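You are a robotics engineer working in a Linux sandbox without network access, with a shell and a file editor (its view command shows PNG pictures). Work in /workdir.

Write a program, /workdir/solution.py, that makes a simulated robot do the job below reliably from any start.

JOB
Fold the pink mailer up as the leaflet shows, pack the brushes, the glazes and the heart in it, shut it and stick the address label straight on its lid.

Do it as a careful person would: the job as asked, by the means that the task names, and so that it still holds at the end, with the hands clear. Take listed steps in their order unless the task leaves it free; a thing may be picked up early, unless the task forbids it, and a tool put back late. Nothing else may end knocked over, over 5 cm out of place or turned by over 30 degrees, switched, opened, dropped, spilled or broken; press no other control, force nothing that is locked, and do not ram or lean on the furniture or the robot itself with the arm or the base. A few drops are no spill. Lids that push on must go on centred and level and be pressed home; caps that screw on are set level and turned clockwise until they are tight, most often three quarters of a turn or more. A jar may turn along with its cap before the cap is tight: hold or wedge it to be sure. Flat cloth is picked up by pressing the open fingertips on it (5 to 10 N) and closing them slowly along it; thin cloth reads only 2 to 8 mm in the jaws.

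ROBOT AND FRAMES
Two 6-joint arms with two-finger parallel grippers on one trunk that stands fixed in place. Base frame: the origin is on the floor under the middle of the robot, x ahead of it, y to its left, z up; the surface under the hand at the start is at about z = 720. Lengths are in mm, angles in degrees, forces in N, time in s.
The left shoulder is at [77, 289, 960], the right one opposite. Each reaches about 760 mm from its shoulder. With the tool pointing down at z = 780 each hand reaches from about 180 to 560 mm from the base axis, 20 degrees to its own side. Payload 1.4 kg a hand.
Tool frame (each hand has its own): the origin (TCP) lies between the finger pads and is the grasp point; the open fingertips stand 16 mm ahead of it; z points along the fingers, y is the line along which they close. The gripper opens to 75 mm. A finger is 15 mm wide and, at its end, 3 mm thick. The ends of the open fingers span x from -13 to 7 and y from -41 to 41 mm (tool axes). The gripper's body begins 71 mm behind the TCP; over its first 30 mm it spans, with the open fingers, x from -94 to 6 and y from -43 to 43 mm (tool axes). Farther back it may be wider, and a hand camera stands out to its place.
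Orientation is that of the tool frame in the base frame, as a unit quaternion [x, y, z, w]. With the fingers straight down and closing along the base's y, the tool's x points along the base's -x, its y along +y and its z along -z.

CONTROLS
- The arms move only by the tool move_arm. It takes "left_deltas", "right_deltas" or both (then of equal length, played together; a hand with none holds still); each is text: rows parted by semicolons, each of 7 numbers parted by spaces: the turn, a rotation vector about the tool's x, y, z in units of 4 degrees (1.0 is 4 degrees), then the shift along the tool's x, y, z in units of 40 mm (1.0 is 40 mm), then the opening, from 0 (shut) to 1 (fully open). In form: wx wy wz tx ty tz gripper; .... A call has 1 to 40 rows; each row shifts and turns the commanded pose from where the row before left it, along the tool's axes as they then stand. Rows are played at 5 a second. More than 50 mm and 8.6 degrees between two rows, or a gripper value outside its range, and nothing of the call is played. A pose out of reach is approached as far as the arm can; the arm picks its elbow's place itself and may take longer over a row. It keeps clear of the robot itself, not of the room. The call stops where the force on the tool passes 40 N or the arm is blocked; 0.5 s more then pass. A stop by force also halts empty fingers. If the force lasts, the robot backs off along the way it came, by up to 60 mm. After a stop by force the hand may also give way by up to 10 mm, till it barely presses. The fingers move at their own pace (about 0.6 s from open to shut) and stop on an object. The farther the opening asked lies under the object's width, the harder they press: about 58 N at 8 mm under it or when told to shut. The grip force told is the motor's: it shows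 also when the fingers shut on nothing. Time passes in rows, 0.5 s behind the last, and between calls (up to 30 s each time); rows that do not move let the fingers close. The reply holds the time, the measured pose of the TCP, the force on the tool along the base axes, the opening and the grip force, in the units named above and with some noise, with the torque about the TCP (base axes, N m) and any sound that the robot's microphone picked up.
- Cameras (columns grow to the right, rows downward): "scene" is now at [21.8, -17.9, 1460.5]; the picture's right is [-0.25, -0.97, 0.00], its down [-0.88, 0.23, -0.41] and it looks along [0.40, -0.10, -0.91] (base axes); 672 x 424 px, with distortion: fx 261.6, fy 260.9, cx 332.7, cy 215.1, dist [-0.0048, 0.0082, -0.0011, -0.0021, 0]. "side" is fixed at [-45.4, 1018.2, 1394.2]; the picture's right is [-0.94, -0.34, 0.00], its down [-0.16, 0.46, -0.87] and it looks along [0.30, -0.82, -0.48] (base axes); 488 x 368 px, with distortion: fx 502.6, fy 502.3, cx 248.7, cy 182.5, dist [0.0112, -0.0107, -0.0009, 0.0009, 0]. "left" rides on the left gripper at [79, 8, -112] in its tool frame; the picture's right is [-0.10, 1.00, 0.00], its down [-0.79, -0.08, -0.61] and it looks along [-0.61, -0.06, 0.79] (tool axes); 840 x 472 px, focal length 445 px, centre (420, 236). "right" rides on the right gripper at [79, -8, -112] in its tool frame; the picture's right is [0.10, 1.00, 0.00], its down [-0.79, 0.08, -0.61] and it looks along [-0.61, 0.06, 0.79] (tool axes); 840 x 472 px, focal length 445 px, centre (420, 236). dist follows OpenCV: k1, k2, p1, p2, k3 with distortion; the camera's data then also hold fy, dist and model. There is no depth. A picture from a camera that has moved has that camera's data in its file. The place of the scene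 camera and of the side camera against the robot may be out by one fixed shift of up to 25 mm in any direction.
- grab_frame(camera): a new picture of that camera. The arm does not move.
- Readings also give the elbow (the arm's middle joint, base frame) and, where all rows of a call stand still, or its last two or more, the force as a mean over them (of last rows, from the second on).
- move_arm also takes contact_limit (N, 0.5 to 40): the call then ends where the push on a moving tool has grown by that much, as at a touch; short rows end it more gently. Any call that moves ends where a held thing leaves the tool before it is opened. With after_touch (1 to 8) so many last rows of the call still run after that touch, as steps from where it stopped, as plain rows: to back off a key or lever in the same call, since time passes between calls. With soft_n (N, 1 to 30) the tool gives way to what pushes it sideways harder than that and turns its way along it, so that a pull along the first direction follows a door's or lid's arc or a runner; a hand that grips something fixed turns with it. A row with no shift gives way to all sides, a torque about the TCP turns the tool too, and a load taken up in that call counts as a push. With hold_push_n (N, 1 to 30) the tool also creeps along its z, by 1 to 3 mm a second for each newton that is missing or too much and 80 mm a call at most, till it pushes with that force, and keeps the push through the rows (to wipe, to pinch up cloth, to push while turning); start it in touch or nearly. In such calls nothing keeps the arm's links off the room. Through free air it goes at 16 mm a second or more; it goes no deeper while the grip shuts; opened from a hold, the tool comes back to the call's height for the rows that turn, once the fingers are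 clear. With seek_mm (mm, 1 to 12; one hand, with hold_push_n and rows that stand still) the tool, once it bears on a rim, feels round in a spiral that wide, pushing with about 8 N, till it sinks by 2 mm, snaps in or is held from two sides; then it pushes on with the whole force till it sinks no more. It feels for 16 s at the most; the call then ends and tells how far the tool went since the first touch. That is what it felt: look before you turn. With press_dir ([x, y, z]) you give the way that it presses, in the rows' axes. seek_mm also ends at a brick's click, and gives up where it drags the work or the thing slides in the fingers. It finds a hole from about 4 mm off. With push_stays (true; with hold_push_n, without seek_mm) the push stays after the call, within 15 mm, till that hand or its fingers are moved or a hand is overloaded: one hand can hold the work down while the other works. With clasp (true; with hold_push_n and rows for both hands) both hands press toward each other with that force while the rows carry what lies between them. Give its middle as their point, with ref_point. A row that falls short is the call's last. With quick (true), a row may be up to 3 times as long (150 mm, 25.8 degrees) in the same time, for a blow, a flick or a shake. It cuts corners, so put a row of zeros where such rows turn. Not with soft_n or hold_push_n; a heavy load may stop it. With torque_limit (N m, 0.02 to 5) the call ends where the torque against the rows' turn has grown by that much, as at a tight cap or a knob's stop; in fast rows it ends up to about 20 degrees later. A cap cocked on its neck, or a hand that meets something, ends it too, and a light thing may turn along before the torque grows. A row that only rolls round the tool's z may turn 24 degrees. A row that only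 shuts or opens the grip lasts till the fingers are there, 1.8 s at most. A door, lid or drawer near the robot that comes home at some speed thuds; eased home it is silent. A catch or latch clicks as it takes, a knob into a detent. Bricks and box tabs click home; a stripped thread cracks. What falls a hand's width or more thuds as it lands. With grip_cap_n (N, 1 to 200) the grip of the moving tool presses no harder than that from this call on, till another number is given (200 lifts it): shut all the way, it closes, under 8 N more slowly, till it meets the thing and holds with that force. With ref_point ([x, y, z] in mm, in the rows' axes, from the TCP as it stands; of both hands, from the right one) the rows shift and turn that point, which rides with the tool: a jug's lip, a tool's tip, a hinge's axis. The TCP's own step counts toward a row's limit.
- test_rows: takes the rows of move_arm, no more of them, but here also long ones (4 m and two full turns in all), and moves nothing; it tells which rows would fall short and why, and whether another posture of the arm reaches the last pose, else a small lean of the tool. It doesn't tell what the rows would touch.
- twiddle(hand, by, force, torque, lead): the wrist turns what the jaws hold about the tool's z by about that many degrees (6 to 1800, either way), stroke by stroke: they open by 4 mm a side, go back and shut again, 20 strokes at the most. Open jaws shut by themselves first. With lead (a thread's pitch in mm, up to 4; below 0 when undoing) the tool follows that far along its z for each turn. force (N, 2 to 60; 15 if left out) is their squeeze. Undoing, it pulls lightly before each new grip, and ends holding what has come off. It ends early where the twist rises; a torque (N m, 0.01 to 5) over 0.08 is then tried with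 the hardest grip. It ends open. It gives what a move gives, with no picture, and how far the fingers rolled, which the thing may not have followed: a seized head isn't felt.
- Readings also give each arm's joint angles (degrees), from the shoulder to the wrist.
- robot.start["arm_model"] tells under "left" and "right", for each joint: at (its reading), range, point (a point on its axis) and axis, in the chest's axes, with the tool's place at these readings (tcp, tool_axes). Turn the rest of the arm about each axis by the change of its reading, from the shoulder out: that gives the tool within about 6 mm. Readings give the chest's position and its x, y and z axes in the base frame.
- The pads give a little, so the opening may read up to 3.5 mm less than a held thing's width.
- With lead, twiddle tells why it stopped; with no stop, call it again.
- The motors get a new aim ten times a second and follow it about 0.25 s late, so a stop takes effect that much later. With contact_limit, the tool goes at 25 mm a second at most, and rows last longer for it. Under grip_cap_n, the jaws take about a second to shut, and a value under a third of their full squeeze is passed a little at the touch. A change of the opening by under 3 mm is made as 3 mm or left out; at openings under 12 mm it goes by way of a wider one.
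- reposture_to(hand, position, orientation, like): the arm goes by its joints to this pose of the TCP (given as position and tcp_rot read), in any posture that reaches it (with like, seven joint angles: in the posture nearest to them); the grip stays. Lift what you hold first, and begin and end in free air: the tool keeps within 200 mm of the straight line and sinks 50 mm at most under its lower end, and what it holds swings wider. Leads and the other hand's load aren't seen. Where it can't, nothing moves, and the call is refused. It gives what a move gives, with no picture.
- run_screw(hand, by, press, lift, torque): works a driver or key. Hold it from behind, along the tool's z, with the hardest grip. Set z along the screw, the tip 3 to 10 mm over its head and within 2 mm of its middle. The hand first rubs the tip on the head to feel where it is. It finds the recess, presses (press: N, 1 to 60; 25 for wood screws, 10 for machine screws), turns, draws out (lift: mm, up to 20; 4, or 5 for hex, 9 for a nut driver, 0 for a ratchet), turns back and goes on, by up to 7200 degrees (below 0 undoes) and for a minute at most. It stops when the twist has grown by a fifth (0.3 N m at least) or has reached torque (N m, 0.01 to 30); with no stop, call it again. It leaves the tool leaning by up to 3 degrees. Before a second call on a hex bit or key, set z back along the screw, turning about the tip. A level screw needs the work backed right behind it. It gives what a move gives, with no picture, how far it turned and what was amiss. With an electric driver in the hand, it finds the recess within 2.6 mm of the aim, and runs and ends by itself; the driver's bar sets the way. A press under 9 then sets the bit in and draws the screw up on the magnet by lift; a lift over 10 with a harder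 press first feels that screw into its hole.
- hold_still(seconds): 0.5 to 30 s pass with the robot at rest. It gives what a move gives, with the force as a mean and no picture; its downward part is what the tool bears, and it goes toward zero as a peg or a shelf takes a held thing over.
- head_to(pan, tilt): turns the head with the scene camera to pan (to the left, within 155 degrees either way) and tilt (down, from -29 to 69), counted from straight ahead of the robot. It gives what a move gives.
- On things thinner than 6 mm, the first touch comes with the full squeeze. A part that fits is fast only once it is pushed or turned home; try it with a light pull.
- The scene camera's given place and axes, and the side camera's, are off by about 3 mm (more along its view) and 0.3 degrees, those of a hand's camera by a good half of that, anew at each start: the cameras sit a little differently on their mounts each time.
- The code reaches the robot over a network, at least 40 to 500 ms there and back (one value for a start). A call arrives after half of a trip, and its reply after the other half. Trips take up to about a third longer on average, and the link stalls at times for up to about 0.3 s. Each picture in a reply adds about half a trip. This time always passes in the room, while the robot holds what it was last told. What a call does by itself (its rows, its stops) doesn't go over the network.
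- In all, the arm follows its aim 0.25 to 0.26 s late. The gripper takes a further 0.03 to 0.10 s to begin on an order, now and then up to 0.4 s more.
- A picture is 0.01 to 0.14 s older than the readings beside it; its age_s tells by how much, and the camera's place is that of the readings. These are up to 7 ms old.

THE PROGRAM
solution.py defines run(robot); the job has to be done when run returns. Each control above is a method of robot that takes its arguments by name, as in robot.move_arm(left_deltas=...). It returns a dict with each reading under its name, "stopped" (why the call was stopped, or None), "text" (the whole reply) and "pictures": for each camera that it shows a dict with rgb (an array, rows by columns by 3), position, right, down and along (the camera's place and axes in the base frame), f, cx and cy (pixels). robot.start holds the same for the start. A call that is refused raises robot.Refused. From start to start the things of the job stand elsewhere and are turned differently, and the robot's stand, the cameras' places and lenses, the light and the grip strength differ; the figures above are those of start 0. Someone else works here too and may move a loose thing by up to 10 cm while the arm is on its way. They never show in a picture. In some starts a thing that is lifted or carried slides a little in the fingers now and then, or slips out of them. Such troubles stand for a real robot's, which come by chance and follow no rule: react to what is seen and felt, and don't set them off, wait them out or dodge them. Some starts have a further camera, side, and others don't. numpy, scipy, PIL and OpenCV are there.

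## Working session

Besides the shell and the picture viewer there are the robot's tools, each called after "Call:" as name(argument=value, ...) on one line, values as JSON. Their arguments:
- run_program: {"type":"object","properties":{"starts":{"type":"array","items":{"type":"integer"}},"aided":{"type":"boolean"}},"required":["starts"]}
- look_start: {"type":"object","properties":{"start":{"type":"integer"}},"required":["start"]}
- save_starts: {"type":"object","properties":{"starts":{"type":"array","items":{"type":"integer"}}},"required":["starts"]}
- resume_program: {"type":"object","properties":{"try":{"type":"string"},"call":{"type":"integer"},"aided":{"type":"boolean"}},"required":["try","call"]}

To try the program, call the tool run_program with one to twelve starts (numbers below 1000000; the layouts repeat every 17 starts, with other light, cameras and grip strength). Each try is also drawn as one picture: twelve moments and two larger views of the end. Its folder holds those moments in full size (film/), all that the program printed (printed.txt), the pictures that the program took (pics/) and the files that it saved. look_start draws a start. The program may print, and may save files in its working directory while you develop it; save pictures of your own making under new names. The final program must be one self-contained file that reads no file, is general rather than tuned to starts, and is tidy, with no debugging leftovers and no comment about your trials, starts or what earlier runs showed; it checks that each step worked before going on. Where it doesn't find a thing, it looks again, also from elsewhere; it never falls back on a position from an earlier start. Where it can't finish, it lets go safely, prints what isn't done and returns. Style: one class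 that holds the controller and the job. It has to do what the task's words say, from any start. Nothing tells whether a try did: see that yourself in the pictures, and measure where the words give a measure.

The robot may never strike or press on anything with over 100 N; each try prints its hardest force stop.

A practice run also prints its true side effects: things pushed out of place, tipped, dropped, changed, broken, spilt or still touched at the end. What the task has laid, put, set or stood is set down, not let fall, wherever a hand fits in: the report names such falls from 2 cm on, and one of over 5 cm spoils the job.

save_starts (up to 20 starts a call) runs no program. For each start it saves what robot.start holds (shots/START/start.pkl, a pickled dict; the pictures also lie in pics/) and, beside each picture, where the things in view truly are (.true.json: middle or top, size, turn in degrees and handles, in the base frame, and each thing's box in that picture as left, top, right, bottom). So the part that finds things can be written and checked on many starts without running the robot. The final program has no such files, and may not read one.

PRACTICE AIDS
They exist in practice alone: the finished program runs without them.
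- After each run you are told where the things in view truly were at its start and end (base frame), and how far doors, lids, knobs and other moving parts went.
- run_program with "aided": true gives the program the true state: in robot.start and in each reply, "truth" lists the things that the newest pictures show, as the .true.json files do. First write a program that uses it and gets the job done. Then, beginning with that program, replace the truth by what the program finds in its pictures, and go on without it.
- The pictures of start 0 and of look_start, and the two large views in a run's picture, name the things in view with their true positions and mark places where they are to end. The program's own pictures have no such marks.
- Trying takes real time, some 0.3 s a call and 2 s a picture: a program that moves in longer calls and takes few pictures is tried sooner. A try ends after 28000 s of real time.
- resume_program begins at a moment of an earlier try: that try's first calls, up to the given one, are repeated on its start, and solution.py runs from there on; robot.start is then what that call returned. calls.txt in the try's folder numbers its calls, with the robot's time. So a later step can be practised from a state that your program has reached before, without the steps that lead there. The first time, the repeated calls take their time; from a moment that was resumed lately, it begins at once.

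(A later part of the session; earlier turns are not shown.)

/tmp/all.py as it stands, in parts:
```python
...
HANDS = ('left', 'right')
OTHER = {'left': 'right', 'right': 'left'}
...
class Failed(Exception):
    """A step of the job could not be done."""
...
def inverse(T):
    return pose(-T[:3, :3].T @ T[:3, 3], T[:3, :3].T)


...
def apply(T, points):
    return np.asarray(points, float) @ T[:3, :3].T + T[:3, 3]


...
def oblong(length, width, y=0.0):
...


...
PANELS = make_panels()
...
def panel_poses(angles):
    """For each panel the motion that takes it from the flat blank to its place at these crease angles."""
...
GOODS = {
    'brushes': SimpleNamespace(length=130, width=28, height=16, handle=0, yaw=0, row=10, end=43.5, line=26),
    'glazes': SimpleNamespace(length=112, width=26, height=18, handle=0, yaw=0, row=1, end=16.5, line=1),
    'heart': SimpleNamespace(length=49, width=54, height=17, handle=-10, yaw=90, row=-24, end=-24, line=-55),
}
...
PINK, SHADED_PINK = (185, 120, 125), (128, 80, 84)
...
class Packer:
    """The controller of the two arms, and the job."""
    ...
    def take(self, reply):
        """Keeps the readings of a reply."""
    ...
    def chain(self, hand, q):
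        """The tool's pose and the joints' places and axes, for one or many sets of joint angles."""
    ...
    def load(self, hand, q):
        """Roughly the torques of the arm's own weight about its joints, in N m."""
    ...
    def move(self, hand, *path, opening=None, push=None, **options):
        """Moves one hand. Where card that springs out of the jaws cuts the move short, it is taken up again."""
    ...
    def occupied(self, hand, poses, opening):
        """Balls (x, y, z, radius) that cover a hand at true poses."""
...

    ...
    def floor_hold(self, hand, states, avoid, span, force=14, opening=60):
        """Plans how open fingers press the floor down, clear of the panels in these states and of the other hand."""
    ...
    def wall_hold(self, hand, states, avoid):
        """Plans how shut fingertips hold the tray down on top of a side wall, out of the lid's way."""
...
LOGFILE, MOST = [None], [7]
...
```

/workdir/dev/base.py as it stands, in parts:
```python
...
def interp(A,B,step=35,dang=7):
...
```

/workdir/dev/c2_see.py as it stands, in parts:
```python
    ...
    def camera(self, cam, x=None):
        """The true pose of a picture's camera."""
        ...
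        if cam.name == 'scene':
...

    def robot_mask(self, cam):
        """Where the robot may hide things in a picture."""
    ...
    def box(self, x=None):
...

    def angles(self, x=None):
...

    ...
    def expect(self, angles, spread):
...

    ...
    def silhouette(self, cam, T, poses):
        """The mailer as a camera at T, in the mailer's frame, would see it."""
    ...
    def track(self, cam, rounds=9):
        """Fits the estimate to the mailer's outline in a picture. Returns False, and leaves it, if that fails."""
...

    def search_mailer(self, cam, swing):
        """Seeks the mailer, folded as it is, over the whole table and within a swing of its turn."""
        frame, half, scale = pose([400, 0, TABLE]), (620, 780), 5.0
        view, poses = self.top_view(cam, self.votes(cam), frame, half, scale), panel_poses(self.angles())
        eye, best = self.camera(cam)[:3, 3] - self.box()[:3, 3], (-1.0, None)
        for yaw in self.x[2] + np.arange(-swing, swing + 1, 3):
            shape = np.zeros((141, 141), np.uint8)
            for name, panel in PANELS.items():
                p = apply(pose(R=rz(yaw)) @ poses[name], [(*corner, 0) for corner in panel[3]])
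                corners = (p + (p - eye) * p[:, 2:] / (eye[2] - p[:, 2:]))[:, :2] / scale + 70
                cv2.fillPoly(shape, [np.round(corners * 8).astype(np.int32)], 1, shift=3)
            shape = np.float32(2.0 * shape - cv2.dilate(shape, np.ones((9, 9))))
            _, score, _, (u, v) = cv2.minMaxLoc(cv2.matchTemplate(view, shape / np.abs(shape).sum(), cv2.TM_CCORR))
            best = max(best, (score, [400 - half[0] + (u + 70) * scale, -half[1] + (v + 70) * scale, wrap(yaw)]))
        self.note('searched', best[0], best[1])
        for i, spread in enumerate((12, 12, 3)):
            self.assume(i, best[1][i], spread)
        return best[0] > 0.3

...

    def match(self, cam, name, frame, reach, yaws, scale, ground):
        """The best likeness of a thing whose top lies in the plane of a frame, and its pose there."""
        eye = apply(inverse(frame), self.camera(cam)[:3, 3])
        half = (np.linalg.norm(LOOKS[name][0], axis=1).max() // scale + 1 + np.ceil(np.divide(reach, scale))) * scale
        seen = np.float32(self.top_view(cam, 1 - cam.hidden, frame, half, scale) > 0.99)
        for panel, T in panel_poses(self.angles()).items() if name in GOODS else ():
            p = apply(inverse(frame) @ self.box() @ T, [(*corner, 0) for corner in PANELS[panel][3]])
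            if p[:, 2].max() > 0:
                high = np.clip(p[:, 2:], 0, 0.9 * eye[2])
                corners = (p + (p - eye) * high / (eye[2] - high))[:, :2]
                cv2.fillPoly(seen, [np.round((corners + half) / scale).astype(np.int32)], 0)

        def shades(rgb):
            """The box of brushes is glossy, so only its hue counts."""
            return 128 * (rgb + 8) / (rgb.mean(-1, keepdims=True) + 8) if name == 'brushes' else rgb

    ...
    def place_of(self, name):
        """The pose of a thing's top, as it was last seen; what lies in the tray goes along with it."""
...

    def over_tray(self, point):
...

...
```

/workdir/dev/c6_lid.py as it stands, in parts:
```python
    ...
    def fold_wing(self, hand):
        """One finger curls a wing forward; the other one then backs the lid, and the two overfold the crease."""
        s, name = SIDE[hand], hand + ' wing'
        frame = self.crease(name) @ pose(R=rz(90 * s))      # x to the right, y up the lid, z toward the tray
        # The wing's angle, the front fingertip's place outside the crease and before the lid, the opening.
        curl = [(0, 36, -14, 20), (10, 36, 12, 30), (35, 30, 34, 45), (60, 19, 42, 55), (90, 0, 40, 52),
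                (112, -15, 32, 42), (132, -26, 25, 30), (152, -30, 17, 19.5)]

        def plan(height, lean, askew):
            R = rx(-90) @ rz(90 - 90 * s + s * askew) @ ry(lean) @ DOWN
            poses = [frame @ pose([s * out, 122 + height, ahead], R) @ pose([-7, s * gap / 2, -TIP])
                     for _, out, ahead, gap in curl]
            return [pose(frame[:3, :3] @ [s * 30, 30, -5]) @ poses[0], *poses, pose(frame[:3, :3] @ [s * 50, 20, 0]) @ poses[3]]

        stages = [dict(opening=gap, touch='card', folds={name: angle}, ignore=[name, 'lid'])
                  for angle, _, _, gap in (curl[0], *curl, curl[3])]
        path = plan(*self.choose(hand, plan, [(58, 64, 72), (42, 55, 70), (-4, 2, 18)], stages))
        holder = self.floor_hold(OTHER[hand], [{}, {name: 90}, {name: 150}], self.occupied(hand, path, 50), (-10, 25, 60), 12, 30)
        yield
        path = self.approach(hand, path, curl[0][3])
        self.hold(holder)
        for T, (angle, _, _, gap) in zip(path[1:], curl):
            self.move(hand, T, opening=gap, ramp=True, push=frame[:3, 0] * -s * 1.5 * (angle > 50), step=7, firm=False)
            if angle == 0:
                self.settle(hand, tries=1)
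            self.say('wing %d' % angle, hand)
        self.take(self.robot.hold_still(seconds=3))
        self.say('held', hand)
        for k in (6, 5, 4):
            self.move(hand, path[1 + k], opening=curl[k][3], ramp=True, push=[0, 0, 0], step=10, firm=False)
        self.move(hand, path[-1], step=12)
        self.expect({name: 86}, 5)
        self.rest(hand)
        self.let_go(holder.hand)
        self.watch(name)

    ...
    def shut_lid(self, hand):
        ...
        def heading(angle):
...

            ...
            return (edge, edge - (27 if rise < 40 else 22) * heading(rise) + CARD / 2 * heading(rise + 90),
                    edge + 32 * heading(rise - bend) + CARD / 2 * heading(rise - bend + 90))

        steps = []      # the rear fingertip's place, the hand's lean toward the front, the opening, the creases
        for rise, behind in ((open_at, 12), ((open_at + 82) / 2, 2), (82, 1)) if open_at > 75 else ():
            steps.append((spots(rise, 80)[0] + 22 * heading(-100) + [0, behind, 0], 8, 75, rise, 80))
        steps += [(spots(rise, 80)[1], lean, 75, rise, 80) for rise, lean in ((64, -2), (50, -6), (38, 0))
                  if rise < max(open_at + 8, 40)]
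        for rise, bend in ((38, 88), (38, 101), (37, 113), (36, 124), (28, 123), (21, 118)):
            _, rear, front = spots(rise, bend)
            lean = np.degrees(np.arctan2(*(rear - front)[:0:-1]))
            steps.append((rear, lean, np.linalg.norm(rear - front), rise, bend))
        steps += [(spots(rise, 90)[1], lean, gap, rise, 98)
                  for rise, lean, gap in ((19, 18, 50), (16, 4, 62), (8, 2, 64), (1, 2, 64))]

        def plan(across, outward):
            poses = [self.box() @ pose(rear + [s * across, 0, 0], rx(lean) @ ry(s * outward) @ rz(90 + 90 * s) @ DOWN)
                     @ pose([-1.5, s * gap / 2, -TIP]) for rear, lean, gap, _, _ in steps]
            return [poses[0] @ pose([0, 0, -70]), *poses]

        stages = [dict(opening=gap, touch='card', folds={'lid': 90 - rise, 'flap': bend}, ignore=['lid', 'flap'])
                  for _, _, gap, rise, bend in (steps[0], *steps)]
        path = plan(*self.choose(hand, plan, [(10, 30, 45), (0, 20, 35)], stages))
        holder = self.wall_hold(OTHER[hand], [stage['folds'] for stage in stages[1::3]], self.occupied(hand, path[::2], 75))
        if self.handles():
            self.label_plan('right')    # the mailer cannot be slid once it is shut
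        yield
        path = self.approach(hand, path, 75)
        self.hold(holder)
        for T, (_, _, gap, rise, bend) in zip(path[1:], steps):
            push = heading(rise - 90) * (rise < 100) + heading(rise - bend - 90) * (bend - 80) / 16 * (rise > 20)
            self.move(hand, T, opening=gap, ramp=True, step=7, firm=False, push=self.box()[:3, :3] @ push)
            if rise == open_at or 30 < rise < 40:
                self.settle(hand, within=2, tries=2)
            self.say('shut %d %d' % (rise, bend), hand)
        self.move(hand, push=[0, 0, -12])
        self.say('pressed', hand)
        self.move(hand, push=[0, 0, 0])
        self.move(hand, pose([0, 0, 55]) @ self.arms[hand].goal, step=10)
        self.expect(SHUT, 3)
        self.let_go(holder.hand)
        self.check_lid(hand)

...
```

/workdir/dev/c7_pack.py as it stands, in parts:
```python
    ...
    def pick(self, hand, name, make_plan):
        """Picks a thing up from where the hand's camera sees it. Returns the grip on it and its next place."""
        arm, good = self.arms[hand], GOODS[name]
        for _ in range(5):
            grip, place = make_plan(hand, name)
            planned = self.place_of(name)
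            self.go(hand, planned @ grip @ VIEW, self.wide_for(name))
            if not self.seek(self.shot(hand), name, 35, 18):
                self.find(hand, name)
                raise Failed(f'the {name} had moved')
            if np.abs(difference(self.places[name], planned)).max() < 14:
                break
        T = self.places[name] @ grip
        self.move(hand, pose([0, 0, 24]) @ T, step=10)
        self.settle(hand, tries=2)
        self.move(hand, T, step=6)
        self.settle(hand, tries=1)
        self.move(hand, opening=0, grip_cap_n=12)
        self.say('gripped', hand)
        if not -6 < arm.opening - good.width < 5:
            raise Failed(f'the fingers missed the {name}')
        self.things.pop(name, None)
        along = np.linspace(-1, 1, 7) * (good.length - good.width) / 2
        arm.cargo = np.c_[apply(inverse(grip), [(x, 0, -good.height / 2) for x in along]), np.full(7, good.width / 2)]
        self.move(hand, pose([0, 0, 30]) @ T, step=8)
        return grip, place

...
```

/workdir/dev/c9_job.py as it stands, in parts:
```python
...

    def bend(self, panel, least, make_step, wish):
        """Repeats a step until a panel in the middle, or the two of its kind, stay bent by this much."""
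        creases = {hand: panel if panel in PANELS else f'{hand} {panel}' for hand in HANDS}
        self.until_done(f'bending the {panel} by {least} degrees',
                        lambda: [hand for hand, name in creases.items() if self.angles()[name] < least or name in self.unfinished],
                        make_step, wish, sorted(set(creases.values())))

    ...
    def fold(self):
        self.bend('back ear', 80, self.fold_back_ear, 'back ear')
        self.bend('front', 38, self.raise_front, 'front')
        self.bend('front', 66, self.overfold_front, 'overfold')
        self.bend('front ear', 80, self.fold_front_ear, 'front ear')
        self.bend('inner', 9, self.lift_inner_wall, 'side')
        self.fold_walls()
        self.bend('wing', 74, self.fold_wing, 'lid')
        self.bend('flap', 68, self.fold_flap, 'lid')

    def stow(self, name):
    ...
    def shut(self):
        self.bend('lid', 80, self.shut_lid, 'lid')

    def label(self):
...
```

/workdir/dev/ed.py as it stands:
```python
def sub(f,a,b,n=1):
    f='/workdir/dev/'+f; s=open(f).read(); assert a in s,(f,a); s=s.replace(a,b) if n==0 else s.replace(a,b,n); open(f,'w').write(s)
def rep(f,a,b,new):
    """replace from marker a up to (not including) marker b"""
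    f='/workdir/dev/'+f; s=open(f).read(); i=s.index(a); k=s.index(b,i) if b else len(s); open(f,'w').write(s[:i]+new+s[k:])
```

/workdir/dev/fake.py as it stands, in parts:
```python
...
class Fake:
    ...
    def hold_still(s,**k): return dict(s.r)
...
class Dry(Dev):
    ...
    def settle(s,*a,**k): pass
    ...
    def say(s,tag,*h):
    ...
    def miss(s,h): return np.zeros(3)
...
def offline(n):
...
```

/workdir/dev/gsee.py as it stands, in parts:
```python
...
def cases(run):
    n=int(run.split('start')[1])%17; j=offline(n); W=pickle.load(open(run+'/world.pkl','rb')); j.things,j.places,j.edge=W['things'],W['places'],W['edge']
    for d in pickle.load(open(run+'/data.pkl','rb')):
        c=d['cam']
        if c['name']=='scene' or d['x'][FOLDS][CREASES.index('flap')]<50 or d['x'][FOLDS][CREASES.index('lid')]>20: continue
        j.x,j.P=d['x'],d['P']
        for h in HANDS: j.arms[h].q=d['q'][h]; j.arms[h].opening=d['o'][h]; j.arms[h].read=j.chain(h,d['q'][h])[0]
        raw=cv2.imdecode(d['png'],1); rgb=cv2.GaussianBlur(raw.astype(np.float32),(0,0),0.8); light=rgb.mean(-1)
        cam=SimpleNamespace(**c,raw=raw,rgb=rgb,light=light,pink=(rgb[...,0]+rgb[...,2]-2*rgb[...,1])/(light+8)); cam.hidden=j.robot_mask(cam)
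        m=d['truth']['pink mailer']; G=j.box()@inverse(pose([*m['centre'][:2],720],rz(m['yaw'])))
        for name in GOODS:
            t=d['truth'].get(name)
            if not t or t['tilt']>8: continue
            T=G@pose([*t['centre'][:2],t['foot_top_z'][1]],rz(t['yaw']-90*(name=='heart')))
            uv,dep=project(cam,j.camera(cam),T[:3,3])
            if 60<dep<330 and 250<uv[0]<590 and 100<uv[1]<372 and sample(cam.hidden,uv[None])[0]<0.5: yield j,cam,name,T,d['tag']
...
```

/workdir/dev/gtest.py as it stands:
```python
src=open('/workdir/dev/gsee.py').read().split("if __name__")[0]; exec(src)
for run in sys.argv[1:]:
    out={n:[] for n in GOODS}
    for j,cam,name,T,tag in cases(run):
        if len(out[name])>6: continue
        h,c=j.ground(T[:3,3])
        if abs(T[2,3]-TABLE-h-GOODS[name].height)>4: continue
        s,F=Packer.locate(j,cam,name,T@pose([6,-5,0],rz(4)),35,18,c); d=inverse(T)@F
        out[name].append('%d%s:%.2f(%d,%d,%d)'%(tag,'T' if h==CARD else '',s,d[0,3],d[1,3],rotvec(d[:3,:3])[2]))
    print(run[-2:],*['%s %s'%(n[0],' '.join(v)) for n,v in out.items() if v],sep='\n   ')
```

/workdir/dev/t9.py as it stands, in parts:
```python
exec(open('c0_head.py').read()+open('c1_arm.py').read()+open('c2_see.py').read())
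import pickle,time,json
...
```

View /tmp/m.png

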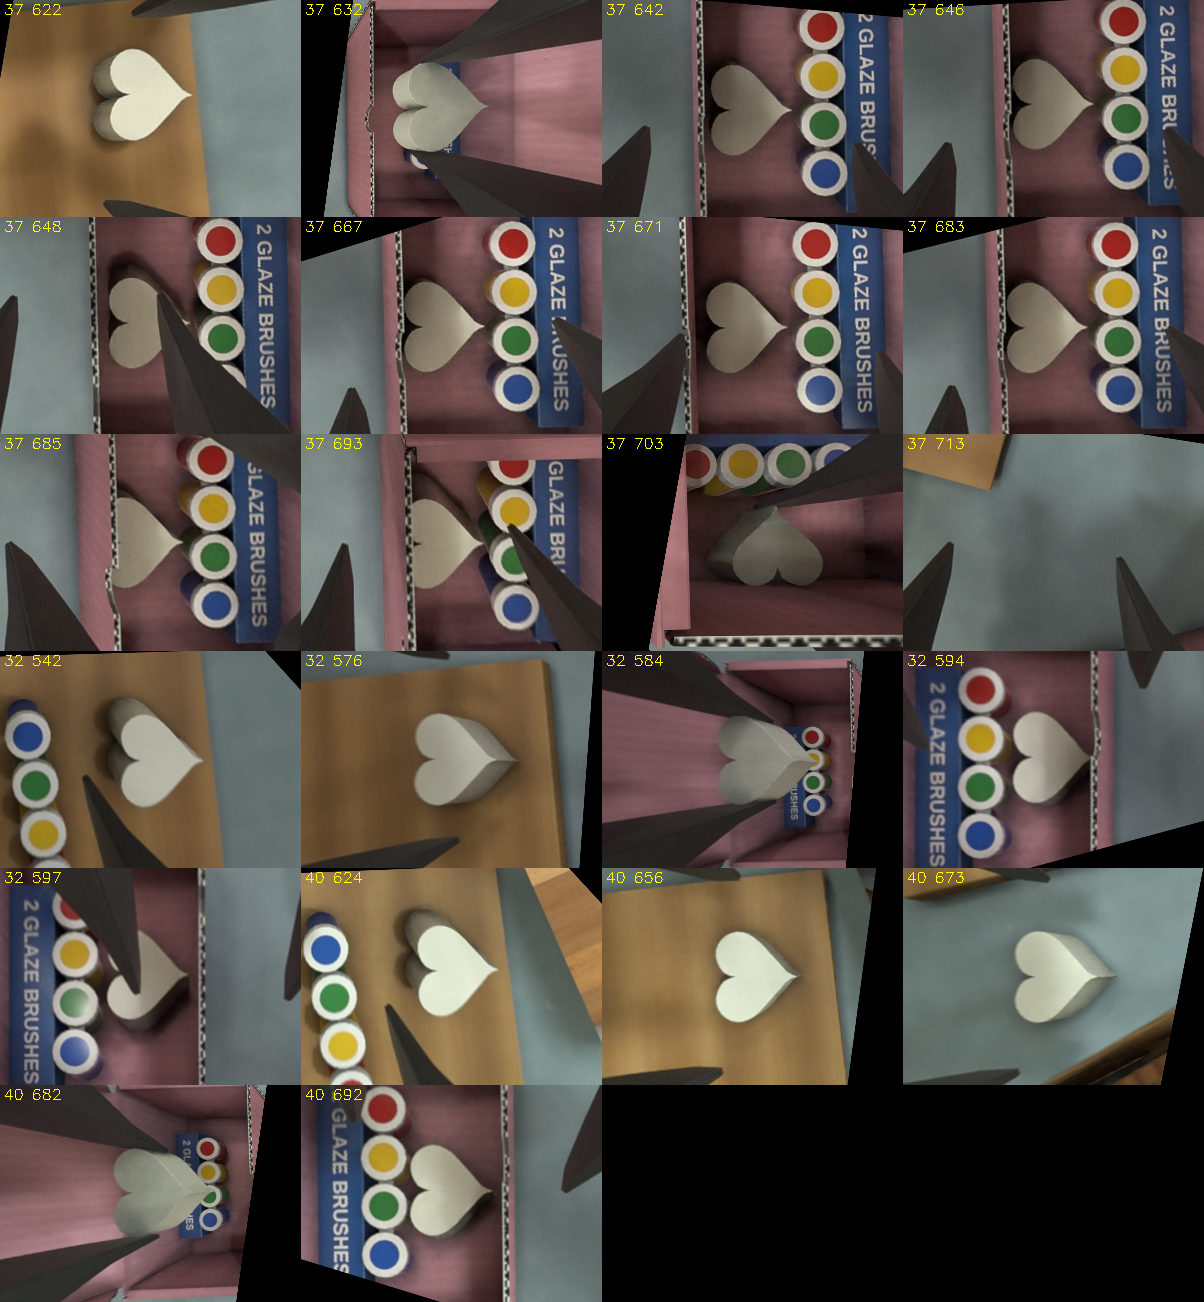

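```bash
cd /workdir/dev; cat > /tmp/p5.py <<'EOF'
from ed import *
sub('c2_see.py','''"""The box of brushes is glossy, so only its hue counts."""''','''"""Only the hue counts on the glossy box of brushes and in the shade of the tray."""''')
sub('c2_see.py',"if name == 'brushes' else rgb","if name == 'brushes' or ground == SHADED_PINK else rgb")
EOF
PYTHONPATH=. python3 /tmp/p5.py; python3 gtest.py ../runs/077_start{32,37,39,40} | grep -v "^   b"; cd ..; grep -A75 "MARK packing_the_heart" runs/077_start39/log.txt | tail -44 | cut -c1-150; grep -A42 "MARK tray" runs/077_start39/log.txt | grep -v track | cut -c1-130
```

```text
32
   g 494:0.54(-13,-7,0) 542:0.81(-3,-6,0) 562T:0.79(0,0,0) 574T:0.55(1,0,1) 584T:0.55(0,1,0) 594T:0.60(0,0,0) 597T:0.43(-1,-3,-11)
   h 542:0.89(7,-1,0) 576:0.92(3,0,0) 594T:0.60(0,1,0) 597T:0.44(-3,5,3)
37
   g 510:0.88(3,0,0) 573:0.90(8,2,0) 590:0.83(0,4,0) 610T:0.95(1,-2,0) 620T:0.59(0,0,0) 632T:0.27(-22,-10,18) 642T:0.66(0,0,0)
   h 622:0.91(0,8,0) 642T:0.47(-39,-32,10) 646T:0.58(-37,-52,8) 648T:0.52(3,-6,2) 667T:0.59(-4,-1,3) 671T:0.61(-3,-1,14) 683T:0.59(-3,-2,3)
39
   g 517:0.66(3,-1,0) 554:0.73(5,6,0) 572:0.73(4,2,0) 591T:0.87(-1,0,0) 603T:0.56(-1,-1,0) 634T:0.27(-2,0,27) 644T:0.65(0,-2,0)
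   h 554:0.80(-5,6,3) 572:0.80(-1,3,0) 606:0.63(2,0,0) 624:0.92(-2,2,0) 644T:0.58(-1,-2,-2)
40
   g 624:0.85(1,-4,0) 642T:0.90(0,0,0) 654T:0.59(0,-1,1) 682T:0.58(0,0,0) 692T:0.63(-2,0,0)
   h 624:0.91(4,3,1) 656:0.97(2,0,0) 673:0.87(2,0,0) 692T:0.49(1,3,0)
  gauge lid expected 58 likely [58. 66.] range 55176
  gauge flap expected 64 likely [16. 28.] range 12046
  track right 239 0.15 moved [-1.3  9.4  2.3]
  gauge lid expected 58 likely [58. 78.] range 63395
  gauge flap expected 20 likely [16. 28.] range 12046
  track scene 437 0.62 moved [ 1.5 17.2  2.4]
  gauge lid expected 42 likely [82. 90.] range 4969
  track scene 388 0.61 moved [ 0.4  1.9 -1.5]
  gauge lid expected 80 likely [82. 90.] range 4989
#698 t1671 watched | box[355, -27, 721] y-87 t0 F89 B90 L5 T79 lfe89 lbe89 rfe89 rbe89 lo89 lt90 li89 ro89 rt93 ri85 lw85 rw75 | off [63.8 -0.8 -2.5] 
#698 t1671 STEP bending the lid by 80 degrees | box[355, -27, 721] y-87 t0 F89 B90 L5 T79 lfe89 lbe89 rfe89 rbe89 lo89 lt90 li89 ro89 rt93 ri85 lw85 r
  rehearsed lid left [418.8 -27.8 -89.5] 1.44 False
  track left 170 0.07 moved [-2.4 -0.2  0.7]
  TROUBLE bending the lid by 80 degrees the mailer is not where it was until_done:2281 perform:1225 shut_lid:1895 approach:1239
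  track scene 380 0.63 moved [ 6.2 -0.1 -0.2]
  gauge lid expected 81 likely [86. 90.] range 5022
  track scene 367 0.67 moved [ 1.  -0.4  0.5]
  gauge lid expected 84 likely [86. 90.] range 5041
#706 t1690 watched | box[355, -28, 721] y-87 t0 F89 B90 L3 T80 lfe89 lbe89 rfe89 rbe89 lo89 lt90 li89 ro89 rt93 ri85 lw85 rw75 | off [71.  -0.2 -2.3] 
#706 t1690 STEP bending the lid by 80 degrees | box[355, -28, 721] y-87 t0 F89 B90 L3 T80 lfe89 lbe89 rfe89 rbe89 lo89 lt90 li89 ro89 rt93 ri85 lw85 r
MARK bending_the_lid_by_80_degrees call 706 time 1690 cpu 174
  label plan [-1.7 -0.  36.3 43.6] [168.7  13.2 -11.2]
  rehearsed lid right [426.  -28.2 -89.3] 1.03 False
  label 0.83 [ 3.2 -2.   3. ]
  label plan [-0.3 -0.  35.7 43.1] [164.1  19.4 -13.6]
#712 scoop 0 label [547.0, -490.0, 795.0] yaw -121.0 tilt 0 [795.0, 796.0] tip [ 525.6 -477.7  800.6] o30.1 bru [-3.8 42.3 11. ] y0 t0; gla [-4.2 15.2
#714 scoop 1 label [547.0, -490.0, 793.0] yaw -121.0 tilt 0 [791.0, 796.0] tip [ 529.7 -478.8  798.3] o30.1 bru [-3.8 42.3 11. ] y0 t0; gla [-4.2 15.2
#716 scoop 2 label [547.0, -490.0, 795.0] yaw -121.0 tilt 0 [795.0, 796.0] tip [ 530.6 -479.3  800. ] o30.1 bru [-3.8 42.3 11. ] y0 t0; gla [-4.2 15.2
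#718 scoop 3 label [549.0, -491.0, 803.0] yaw -121.0 tilt 1 [795.0, 810.0] tip [ 529.1 -479.4  801.5] o0.3 bru [-3.8 42.3 11. ] y0 t0; gla [-4.2 15.2 
#721 lifted label [541.0, -488.0, 850.0] yaw -121.0 tilt 39 [826.0, 873.0] tip [ 526.8 -478.3  865. ] o0.3 bru [-3.8 42.3 11. ] y0 t0; gla [-4.2 15.2 
  track right 59 0.00 moved [0. 0. 0.]
  track scene 38 0.00 moved [0. 0. 0.]
#724 t1732 watched | box[368, 37, 71] y-89 t98 F89 B90 T80 lfe89 lbe89 rfe89 rbe89 lo89 lt90 li89 ro89 rt93 ri85 lw85 rw75 | off [ 58.  -65.2  -0.3] L
  track right 59 0.00 moved [0. 0. 0.]
  track scene 38 0.00 moved [0. 0. 0.]
#727 t1733 watched | box[368, 37, 71] y-89 t98 F89 B90 T80 lfe89 lbe89 rfe89 rbe89 lo89 lt90 li89 ro89 rt93 ri85 lw85 rw75 | off [ 58.  -65.2  -0.3] L
  track right 59 0.00 moved [0. 0. 0.]
  track scene 37 0.00 moved [0. 0. 0.]
#730 t1735 watched | box[368, 37, 71] y-89 t98 F89 B90 T80 lfe89 lbe89 rfe89 rbe89 lo89 lt90 li89 ro89 rt93 ri85 lw85 rw75 | off [ 58.  -65.2  -0.3] L
  track left 203 0.00 moved [0. 0. 0.]
  in jaws 0.67 1.4991981531665315 [ -2.  -21.9   0. ] 0.06975532808629059
#737 near label [441.0, -48.0, 844.0] yaw -90.0 tilt 47 [817.0, 872.0] tip [423.7 -46.7 835.5] o0.3 gla [  62.2 -106.1 -710. ] y43 t178; hea [  45.5  
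#739 down label [441.0, -48.0, 844.0] yaw -90.0 tilt 47 [817.0, 872.0] tip [409.  -50.9 794.2] o0.3 gla [  62.2 -106.1 -710. ] y43 t178; hea [  45.5  
#746 t1761 holds l miss[-20.8  -3.8 -34.2] F[1 2 0] o0 | 
MARK tray call 422 time 1099 cpu 107
  rehearsed lid left [ 444.4  -51.9 -114.2] -9.00 False
  rehearsed lid right [ 444.4  -51.9 -114.2] 1.04 False
#427 t1120 holds l miss[ 2.3 -4.3 -2.8] F[ 1  0 12] o30 | B89
#429 t1123 wing 0 r miss[ 0.5 -2.2 -5.7] F[ 1  2 -2] o20 | 
#430 t1124 wing 10 r miss[ 2.4  4.1 -5.1] F[ 0  3 -2] o30 | B90 rw6
#431 t1126 wing 35 r miss[ 5.   9.4 -4. ] F[ 2  4 -1] o44 | box[446, -51, 721] y-114 t0 B91 rw19
#432 t1127 wing 60 r miss[ 1.7  8.7 -0.3] F[2 3 0] o55 | rw42
#433 t1128 wing 90 r miss[5.7 9.1 2. ] F[5 0 2] o52 | L7 rw69
#434 t1130 wing 112 r miss[ 9.8  7.8 -4.6] F[ 6 -1 -1] o42 | box[449, -45, 721] y-113 t0 rw79
#435 t1131 wing 132 r miss[ 2.9 -3.8 -7.1] F[ 2 -1  0] o30 | box[451, -43, 721] y-112 t0 B90 rw115
#436 t1132 wing 152 r miss[ 3.7 -2.2 -6. ] F[ 2 -2  1] o20 | rw131
#437 t1136 held r miss[ 3.5 -2.  -5.9] F[ 3 -1  0] o20 | rw132
  gauge right wing expected 79 likely [ 76. 108.] range 438
#446 t1155 watched | box[451, -43, 721] y-112 t0 F89 B90 lfe89 lbe89 rfe89 rbe89 lo89 lt90 li88 ro89 rt86 ri92 rw75 | off [-3.3 -1
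#446 t1155 STEP bending the wing by 74 degrees | box[451, -43, 721] y-112 t0 F89 B90 lfe89 lbe89 rfe89 rbe89 lo89 lt90 li88 ro89 r
  rehearsed lid left [ 447.7  -44.8 -111.9] -9.00 False
  rehearsed lid left [412.7 -46.2 -89.8] 0.99 True
  realign left [4.6 3.8 6.6]
#453 t1177 pinched l miss[-0.8 -1.7 -1.4] F[0 0 0] o3 | box[450, -42, 722] y-111 t0
#458 t1183 dragged l miss[-2.1 -0.4 -0.3] F[-1 -2 -2] o3 | box[414, -47, 725] y-90 t1
#462 t1193 watched | box[414, -47, 721] y-89 t0 F89 B90 lfe89 lbe89 rfe89 rbe89 lo89 lt90 li88 ro89 rt86 ri92 rw75 | off [-2.9 -1.
#467 t1209 holds r miss[ 0.2 -7.7 -2.7] F[ 0  0 13] o30 | box[415, -47, 721] y-89 t0
#469 t1212 wing 0 l miss[-0.8  0.9 -1.1] F[ 0 -2  1] o20 | 
#470 t1214 wing 10 l miss[-1.4  1.9 -4.1] F[ 0  3 -1] o30 | B91 lw6
#471 t1215 wing 35 l miss[-5.3  7.3 -5.1] F[-2  5 -2] o45 | lw23
#472 t1216 wing 60 l miss[-2.5  1.4 -5. ] F[-3  2  0] o55 | lw55
#473 t1217 wing 90 l miss[-2.4 -1.2 -4.2] F[-3  1 -1] o52 | lw85
#474 t1219 wing 112 l miss[ 0.3 -3.2 -1.2] F[-2 -3  1] o42 | B90 lw115
#475 t1220 wing 132 l miss[ 0.3 -3.9 -0.7] F[-2 -2  1] o30 | B89 L-2 lw133
#476 t1221 wing 152 l miss[-0.8 -2.5 -0.2] F[-3 -3  1] o20 | L-1 lw148
#477 t1225 held l miss[-0.6 -2.4 -0.2] F[-2 -3  1] o20 | 
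  gauge left wing expected 87 likely [ 80. 108.] range 404
#487 t1250 watched | box[415, -47, 721] y-89 t0 F89 B89 lfe89 lbe89 rfe89 rbe89 lo89 lt90 li89 ro89 rt86 ri92 lw85 rw75 | off [-2.
#487 t1250 STEP bending the wing by 74 degrees | box[415, -47, 721] y-89 t0 F89 B89 lfe89 lbe89 rfe89 rbe89 lo89 lt90 li89 ro89 rt
MARK bending_the_wing_by_74_degrees call 487 time 1250 cpu 125
  rehearsed lid left [412.2 -47.2 -89.1] 1.11 False
```

```bash
cd /workdir/dev; cat > /tmp/p6.py <<'EOF'
from ed import *
sub('c2_see.py','''"""Only the hue counts on the glossy box of brushes and in the shade of the tray."""''','''"""The box of brushes is glossy, so only its hue counts."""''')
sub('c2_see.py'," or ground == SHADED_PINK else rgb"," else rgb")
rep('c2_see.py',"        for panel, T in panel_poses(self.angles()).items() if name in GOODS else ():","\n        def shades",'''        for p in self.screens(name) if name in GOODS else ():
            p = apply(inverse(frame), p)
            if p[:, 2].max() > -8:
                high = np.clip(p[:, 2:], 0, 0.9 * eye[2])
                corners = (p + (p - eye) * high / (eye[2] - high))[:, :2]
                cv2.fillPoly(seen, [np.round((corners + half) / scale).astype(np.int32)], 0)
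''')
sub('c2_see.py','''    def match(self, cam,''','''    def screens(self, name):
        """The outlines of what may hide one of the goods or be taken for it: the panels, and the goods packed before it."""
        for panel, T in panel_poses(self.angles()).items():
            yield apply(self.box() @ T, [(*corner, 0) for corner in PANELS[panel][3]])
        for other in list(GOODS)[:list(GOODS).index(name)]:
            if other in self.stowed:
                yield apply(self.place_of(other), [(*corner, 0) for corner in oblong(GOODS[other].length, GOODS[other].width)])

    def match(self, cam,''')
sub('gsee.py',"        for name in GOODS:\n            t=d['truth'].get(name)","        j.stowed={}\n        for name in GOODS:\n            t=d['truth'].get(name)")
sub('gsee.py',"            uv,dep=project","            if j.over_tray(T[:3,3]): j.stowed[name]=inverse(j.box())@T\n            uv,dep=project")
EOF
PYTHONPATH=. python3 /tmp/p6.py; python3 gtest.py ../runs/077_start{32,37,39,40} | grep -v "^   b"; cd ..; for s in 32 40; do grep -E "^#[0-9]+ t[0-9]+ (shut [0-9]+ |pressed l|pressed r)" runs/077_start$s/log.txt | tail -17 | cut -d' ' -f3- | cut -c1-100; done;  grep -h "held " runs/077_*/log.txt | cut -c1-90 | head -3; grep -h "STEP bending the wing" runs/077*/log.txt | grep -o "[lr]w[0-9]*" | tr '\n' ' '
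```

```text
32
   g 494:0.54(-13,-7,0) 542:0.81(-3,-6,0) 562T:0.71(28,0,0) 574T:0.82(1,0,1) 584T:0.76(0,2,0) 594T:0.85(0,0,0) 597T:0.67(0,0,0)
   h 542:0.89(7,-1,0) 576:0.92(3,0,0) 594T:0.81(0,1,0) 597T:0.69(-1,1,0)
37
   g 510:0.88(3,0,0) 573:0.90(8,2,0) 590:0.83(0,4,0) 610T:0.90(1,-2,0) 620T:0.88(0,1,0) 632T:0.21(-18,0,24) 642T:0.87(0,-1,0)
   h 622:0.91(0,8,0) 642T:0.51(1,-2,-4) 646T:0.64(1,1,0) 648T:0.74(0,0,0) 667T:0.57(-3,-1,0) 671T:0.61(-2,-1,0) 683T:0.62(-2,-2,0)
39
   g 517:0.66(3,-1,0) 554:0.73(5,6,0) 572:0.73(4,2,0) 591T:0.82(-1,0,0) 603T:0.84(-1,-1,0) 634T:0.34(-4,1,3) 644T:0.88(0,-2,0)
   h 554:0.80(-5,6,3) 572:0.80(-1,3,0) 606:0.63(2,0,0) 624:0.92(-2,2,0) 644T:0.76(-1,0,1)
40
   g 624:0.85(1,-4,0) 642T:0.88(0,0,0) 654T:0.88(0,-1,0) 682T:0.73(0,0,0) 692T:0.81(-2,0,0)
   h 624:0.91(4,3,1) 656:0.97(2,0,0) 673:0.87(2,0,0) 692T:0.89(0,1,0)
shut 19 98 l miss[4.9 8.8 8.7] F[-1 -1  3] o51 | L60 T101
shut 16 98 l miss[6.5 9.1 5.5] F[-2 -1  2] o63 | F90 L66 T82
shut 8 98 l miss[6.1 9.1 6.1] F[-1  0  2] o63 | L75 T81
shut 1 98 l miss[6.5 8.2 8.5] F[0 0 4] o63 | L81 T74
pressed l miss[4.9 5.9 1.8] F[-1  0 12] o63 | F91 L85 T59
shut 38 80 l miss[-0.8  0.  -1.6] F[-1  0  0] o75 | L54
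shut 38 88 l miss[-0.5  0.1  0.9] F[-2 -2 -1] o45 | B90 L55 T84 ro89
shut 38 101 l miss[-0.   0.2  0.2] F[1 0 1] o39 | box[406, -33, 721] y-89 t0 L56 T98
shut 37 113 l miss[-1.2  1.3 -0.3] F[-1 -1  3] o36 | B89 L58 T111
shut 36 124 l miss[-0.7  2.9  2.3] F[-4 -3  1] o32 | box[407, -33, 721] y-89 t0 B88 T121
shut 28 123 l miss[3.  6.  8.3] F[-3 -1  2] o28 | box[407, -33, 721] y-90 t0 B89 L59 T129
shut 21 118 l miss[ 2.7  8.4 10.5] F[ 0 -1  2] o32 | L63 T124
shut 19 98 l miss[8.1 8.3 9.5] F[-1 -1  0] o51 | box[408, -33, 721] y-90 t0 B90 L64 T104
shut 16 98 l miss[ 7.9 11.3  8.2] F[0 0 2] o62 | F89 L67 T103
shut 8 98 l miss[ 7.7 10.   5.6] F[-2 -2  2] o62 | L78 T99
shut 1 98 l miss[7.2 9.3 7.6] F[0 0 2] o65 | L83 T95
pressed l miss[ 3.5  5.4 -4.8] F[ 1 -2 10] o65 | B91 L91 T88 rw89
shut 19 98 l miss[4.9 8.  7.6] F[-2 -2  3] o50 | B91 L60 T101
shut 16 98 l miss[ 5.4 10.2  6.6] F[-1  0  2] o63 | L64 T80
shut 8 98 l miss[5.1 9.9 6.7] F[-1  0  4] o63 | L74
shut 1 98 l miss[4.3 9.3 8.1] F[0 0 4] o63 | L81 T73
pressed l miss[2.  7.7 0.7] F[ 0  0 11] o63 | F91 L85 T59
shut 38 80 l miss[ 0.4  0.1 -1.4] F[-3 -4  1] o75 | L53
shut 38 88 l miss[-0.8  0.5  0.5] F[-1 -1 -1] o44 | B90 L55 T83
shut 38 101 l miss[-1.1 -0.4  0.4] F[ 2 -1  0] o39 | T96
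shut 37 113 l miss[-1.4  0.6  0.9] F[-2 -4  1] o36 | box[440, -41, 721] y-89 t0 B89 L57 T109
shut 36 124 l miss[-1.   2.3  1.9] F[-2 -2  3] o30 | box[444, -42, 721] y-92 t0 B88 T115
shut 28 123 l miss[-1.3  3.7  4.7] F[-1 -1  3] o30 | L63
shut 21 118 l miss[-0.5  4.9  7.5] F[-2 -3  4] o33 | box[445, -42, 721] y-92 t0 B90 L65 T113
shut 19 98 l miss[6.9 6.5 6.8] F[-1 -1  2] o50 | L66 T103
shut 16 98 l miss[7.3 9.  7.1] F[-1 -1  1] o63 | L69
shut 8 98 l miss[6.7 9.3 7.8] F[1 0 2] o63 | L76 T100
shut 1 98 l miss[6.7 7.7 7.1] F[0 0 2] o63 | L83 T95
pressed l miss[ 3.6  5.5 -5.7] F[ 0  0 10] o63 | F89 B91 L91 T88 rw89
#427 t1111 held r miss[-0.5 -1.7 -1. ] F[ 1 -2  2] o20 | 
#467 t1201 held l miss[-0.2 -3.5 -2. ] F[-2 -3  1] o19 | 
  !424 ['stopped in row 2 (right hand): the held thing left the tool; the commanded pose i
rw85 lw86 rw85 lw85 lw85 rw85 lw84 lw84 rw88 lw84 lw84 rw83 rw87 lw85 rw87 lw88 lw88 rw86 rw75 lw85 rw75 lw7 lw lw17 lw lw85 lw85 rw34 rw lw85 rw85 
```

```bash
cd /workdir; for s in 32 40; do grep -A34 "MARK packing_the_heart" runs/077_start$s/log.txt | grep -v track | sed 's/lfe89.*rw8.//' | cut -c1-125 | head -29; done
```

```text
MARK packing_the_heart call 594 time 1463 cpu 152
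  rehearsed lid left [ 400.3  -20.4 -101.5] -9.00 False
  rehearsed lid right [ 400.3  -20.4 -101.5] -9.00 False
  label plan [25.   0.  40.8 43.4] [153.5   4.4  -5.2]
  rehearsed lid left [405.7 -28.6 -90.5] 0.75 True
#601 t1507 pinched l miss[ 0.6 -0.2 -1.1] F[-1 -2 -1] o2 | box[402, -24, 722] y-102 t0
#606 t1512 dragged l miss[ 1.3 -1.2 -0.1] F[0 0 1] o2 | box[408, -32, 722] y-90 t0
#610 t1521 watched | box[408, -32, 721] y-90 t0 F89 B89 L-31 T75  | off [-2.1  2.6 -0.5]  bru [-11.  43.  11.] y-180 t0; gla 
#619 t1537 holds r miss[ 1.  -0.5 -1. ] F[-1 -2 13] o0 | 
#622 t1542 shut 121 80 l miss[-1.   0.1 -1.3] F[ 0 -2  0] o75 | 
#623 t1544 shut 101 80 l miss[-1.5  4.2 -4.8] F[1 4 0] o75 | B90 L-16 T77
#624 t1546 shut 82 80 l miss[ 0.2  2.7 -3.2] F[1 3 0] o75 | B91 L3
#625 t1547 shut 64 80 l miss[-0.5  6.5 -1.3] F[ 0 -1 -1] o75 | L20
#626 t1548 shut 50 80 l miss[ 1.3 13.8  1.7] F[1 3 3] o75 | L29
#629 t1552 shut 38 80 l miss[2.4 8.4 3. ] F[-2  1  5] o75 | L43 T75 lw87
#632 t1555 shut 38 88 l miss[-2.1 -4.  -3. ] F[-1 -1  0] o45 | box[405, -32, 721] y-89 t0 L53 T92 lw88 rw88
#635 t1558 shut 38 101 l miss[-1.6 -1.9 -1.9] F[-3 -5  2] o39 | L52 T111
#638 t1561 shut 37 113 l miss[-1.5  0.7 -0.1] F[-3 -3  1] o34 | L50 T125
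#641 t1564 shut 36 124 l miss[-1.2  3.7  2.7] F[-1  0  2] o31 | B90 L48 T135
#642 t1565 shut 28 123 l miss[-0.4  4.7  6.3] F[-1 -2  4] o31 | L54
#643 t1567 shut 21 118 l miss[ 1.2  7.2 10.5] F[ 0 -1  3] o33 | box[406, -32, 721] y-89 t0 B91 L57
#644 t1570 shut 19 98 l miss[4.9 8.8 8.7] F[-1 -1  3] o51 | L60 T101
#645 t1571 shut 16 98 l miss[6.5 9.1 5.5] F[-2 -1  2] o63 | F90 L66 T82
#646 t1572 shut 8 98 l miss[6.1 9.1 6.1] F[-1  0  2] o63 | L75 T81
#647 t1573 shut 1 98 l miss[6.5 8.2 8.5] F[0 0 4] o63 | L81 T74
#648 t1575 pressed l miss[4.9 5.9 1.8] F[-1  0 12] o63 | F91 L85 T59
  gauge lid expected 93 likely [46. 54.] range 77395
  gauge flap expected 89 likely [52. 64.] range 4972
  gauge lid expected 55 likely [54. 54.] range 82373
MARK packing_the_heart call 692 time 1815 cpu 198
  label plan [ 1.  -0.  42.5 40.2] [21.9 37.4 -5.6]
  rehearsed lid left [439.7 -40.  -89.7] 1.12 False
#702 t1847 holds r miss[ 2.7 -0.2 -3.1] F[ 0 -1 13] o0 | 
#705 t1852 shut 119 80 l miss[-0.6  0.5 -5.5] F[3 5 0] o75 | 
#706 t1854 shut 100 80 l miss[-1.3  3.3 -2.8] F[2 4 1] o75 | B90 L-15
#707 t1856 shut 82 80 l miss[-1.5 -0.6 -1.6] F[ 1 -1  0] o75 | B91 L4
#708 t1858 shut 64 80 l miss[-2.1  3.7  0.8] F[-1  0  1] o75 | L20
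#709 t1859 shut 50 80 l miss[-1.7  7.2  1.3] F[2 3 3] o75 | L32 lw86
#712 t1863 shut 38 80 l miss[-0.   1.8  0.9] F[-1  1  2] o75 | L48 lw88 rw88
#715 t1868 shut 38 88 l miss[-1.2 -4.7 -2.5] F[-1 -1  0] o43 | box[438, -40, 721] y-89 t0 L54 T93
#718 t1871 shut 38 101 l miss[-1.9 -1.4 -0.7] F[ 0 -2  1] o40 | L52 T110
#721 t1876 shut 37 113 l miss[-0.8  3.2  1.6] F[-2 -3  1] o33 | box[439, -40, 721] y-89 t0 B90 L48 T127
#724 t1879 shut 36 124 l miss[-0.8  3.1  3.4] F[-3 -2  3] o30 | T133
#725 t1880 shut 28 123 l miss[-0.1  6.5  8.8] F[-1 -1  4] o30 | box[439, -41, 721] y-89 t0 L52 T136
#726 t1882 shut 21 118 l miss[ 0.4  8.2 12.4] F[0 0 3] o31 | L56
#727 t1884 shut 19 98 l miss[4.9 8.  7.6] F[-2 -2  3] o50 | B91 L60 T101
#728 t1887 shut 16 98 l miss[ 5.4 10.2  6.6] F[-1  0  2] o63 | L64 T80
#729 t1888 shut 8 98 l miss[5.1 9.9 6.7] F[-1  0  4] o63 | L74
#730 t1889 shut 1 98 l miss[4.3 9.3 8.1] F[0 0 4] o63 | L81 T73
#731 t1891 pressed l miss[2.  7.7 0.7] F[ 0  0 11] o63 | F91 L85 T59
  gauge lid expected 93 likely [50. 58.] range 67847
  gauge flap expected 89 likely [56. 60.] range 4459
  gauge lid expected 57 likely [54. 58.] range 75433
  gauge flap expected 64 likely [60. 64.] range 4986
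#740 t1917 lid checked | box[439, -41, 721] y-89 t0 F90 B91 L52 T65  | off [-3.5  1.6  0.3] lfe-4 lbe-4 rbe-4 bru [ 1.8 43.  
#740 t1917 STEP bending the lid by 80 degrees | box[439, -41, 721] y-89 t0 F90 B91 L52 T65  | off [-3.5  1.6  0.3] lfe-4 lbe-
  rehearsed lid left [435.5 -39.4 -88.7] 2.60 False
#749 t1937 holds r miss[ 0.3  1.5 -3. ] F[-1 -1 11] o0 | 
```

```bash
cd /workdir/dev; cat > /tmp/p7.py <<'EOF'
from ed import *
# wings
sub('c6_lid.py',"(132, -26, 25, 30), (152, -30, 17, 19.5)]","(132, -26, 25, 30), (155, -31, 14.5, 17)]")
sub('c6_lid.py',"""        holder = self.floor_hold(OTHER[hand], [{}, {name: 90}, {name: 150}], self.occupied(hand, path, 50), (-10, 25, 60), 12, 30)
""","""        hold = OTHER[hand], [{}, {name: 90}, {name: 150}], self.occupied(hand, path, 50)
        holder = self.wall_hold(*hold) if self.stowed else self.floor_hold(*hold, (-10, 25, 60), 19, 30)
""")
sub('c6_lid.py',"""            if angle == 0:
                self.settle(hand, tries=1)
            self.say('wing %d' % angle, hand)
        self.take(self.robot.hold_still(seconds=3))
""","""            if angle in (0, 155):
                self.settle(hand, within=2, tries=1)
            self.say('wing %d' % angle, hand)
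        self.take(self.robot.hold_still(seconds=8))
        self.unfinished.discard(name)
""")
sub('c6_lid.py',"self.expect({name: 86}, 5)","self.expect({name: 88}, 10)")
# lid
sub('c6_lid.py',"(36, 124), (28, 123), (21, 118)):","(36, 124), (28, 123), (22, 118), (18, 114)):")
sub('c6_lid.py',"((19, 18, 50), (16, 4, 62), (8, 2, 64), (1, 2, 64))","((16, 18, 50), (14, 4, 62), (8, 2, 64), (1, 2, 64))")
rep('c6_lid.py',"        for T, (_, _, gap, rise, bend) in zip(path[1:], steps):","        self.move(hand, push=[0, 0, -12])","""        for k, (_, _, gap, rise, bend) in enumerate(steps, 1):
            push = heading(rise - 90) * np.interp(rise, (50, 110), (2.5, 0)) + heading(rise - bend - 90) * (bend - 80) / 16 * (rise > 17)
            self.move(hand, path[k], opening=gap, ramp=True, step=7, firm=False, push=self.box()[:3, :3] @ push)
            if rise == open_at or 17 < rise < 40:
                self.settle(hand, within=2, tries=2)
            self.say('shut %d %d' % (rise, bend), hand)
            if bend == 80 and np.linalg.norm(self.miss(hand)) > 19:
                self.move(hand, *path[k - 1::-1], push=[0, 0, 0], firm=False)
                self.unfinished |= {side + ' wing' for side in HANDS}
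                raise Failed('a wing catches on its wall')
""")
sub('c9_job.py',"""        self.bend('wing', 74, self.fold_wing, 'lid')
        self.bend('flap', 68, self.fold_flap, 'lid')
""","""        self.fold_lid()

    def fold_lid(self):
        self.bend('wing', 80, self.fold_wing, 'lid')
        self.bend('flap', 68, self.fold_flap, 'lid')
""")
sub('c9_job.py',"""        self.bend('lid', 80, self.shut_lid, 'lid')
""","""        for _ in range(5):
            with suppress(Failed):
                if self.angles()['lid'] < 30:
                    self.fold_lid()
                return self.bend('lid', 80, self.shut_lid, 'lid', tries=1)
        raise Failed('the lid does not stay shut')
""")
sub('c9_job.py',"def bend(self, panel, least, make_step, wish):","def bend(self, panel, least, make_step, wish, tries=6):")
sub('c9_job.py',"make_step, wish, sorted(set(creases.values())))","make_step, wish, sorted(set(creases.values())), tries)")
sub('c2_see.py',"    def search_mailer(","""    def misfit(self, cam):
        \"\"\"The share of the mailer's picture in which the estimate and the pink disagree.\"\"\"
        T, votes = inverse(self.box()) @ self.camera(cam), self.votes(cam)
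        shape = self.silhouette(cam, T, panel_poses(self.angles()))
        size = np.ones((1 + 2 * int(6 * cam.fx / np.linalg.norm(T[:3, 3])),) * 2)
        count, patches = cv2.connectedComponents(cv2.morphologyEx(np.uint8(votes > 0), cv2.MORPH_OPEN, size))
        joined = np.isin(patches, np.setdiff1d(patches[shape > 0], 0))
        wrong = (joined & (cv2.dilate(shape, size) == 0)).sum() + ((votes < 0) & (cv2.erode(shape, size) > 0)).sum()
        return wrong / max(shape.sum(), 1)

    def search_mailer(""")
EOF
PYTHONPATH=. python3 /tmp/p7.py; cat > mfit.py <<'EOF'
exec(open('/workdir/dev/fake.py').read())
LOGFILE[0]=open('/dev/null','w')
def scenes(run):
    n=int(run.split('start')[1])%17; j=offline(n); W=pickle.load(open(run+'/world.pkl','rb')); j.things,j.places,j.edge=W['things'],W['places'],W['edge']
    D=pickle.load(open(run+'/data.pkl','rb'))
    for d,e in zip(D,D[1:]):
        c=d['cam']
        if c['name']!='scene' or d['tag']<20: continue
        j.x,j.P=d['x'].copy(),d['P'].copy()
        for h in HANDS: j.arms[h].q=d['q'][h]; j.arms[h].aim=d['q'][h]; j.arms[h].opening=d['o'][h]; j.arms[h].read=j.chain(h,d['q'][h])[0]
        raw=cv2.imdecode(d['png'],1); rgb=cv2.GaussianBlur(raw.astype(np.float32),(0,0),0.8); light=rgb.mean(-1)
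        cam=SimpleNamespace(**c,raw=raw,rgb=rgb,light=light,pink=(rgb[...,0]+rgb[...,2]-2*rgb[...,1])/(light+8)); cam.hidden=j.robot_mask(cam)
        yield j,cam,d,e
if __name__=='__main__':
    for run in sys.argv[1:]:
        out=[]
        for j,cam,d,e in scenes(run):
            Packer.track(j,cam) if 0 else None
            j.x=e['x']; m=100*j.misfit(cam); out.append('%d'%m if m<6 else '%d@%d'%(m,d['tag']))
        print(run[-2:],' '.join(out))
EOF
python3 mfit.py ../runs/077_start*
```

```text
29 0 0 0 0 0 0 0 0 0 0 4 1 4 0 4 0 0 0 0 0 5 5 5 5
31 0 0 0 0 0 0 1 1 1 1 4 2 4 0 0 3 0 0 1 2
32 0 0 0 0 0 0 0 0 0 3 1 4 0 4 0 0 0 0 12@610
33 0 0 0 0 0 0 0 0 0 0 0 0 0 1 2 0 0 3 0 0 1 0
35 0 0 0 0 0 0 0 0 0 0 0 0 1 4 0 5 0 0 0 0 0
36 0 0 0 0 0 0 0 0 0 0 0 0 0 6@373 6@381
37 0 0 0 0 0 0 0 0 0 0 0 47@305 1 6@327 11@337 7@369 1 4 1 1 1 1 9@644 16@661 16@665 15@677 16@681 16@691 25@710 25@715 24@724
38 0 0 0 0 0 0 0 0 0 0 0 0 0 0 34@417 1 5 9@450 0 8@499 12@513
39 0 0 0 0 0 0 0 0 0 0 0 2 4 0 5 0 0 0 0 0 1 38@698 39@706 0 0 0 2 1 2 1
40 0 0 0 0 0 0 0 0 0 0 0 1 1 4 0 6@369 8@383 5 8@443 10@467 7@491 10@515 8@539 10@566
41 0 0 0 0 0 0 0 0 0 0 0 0
43 0 0 0 0 0 0 0 0 0 0
```

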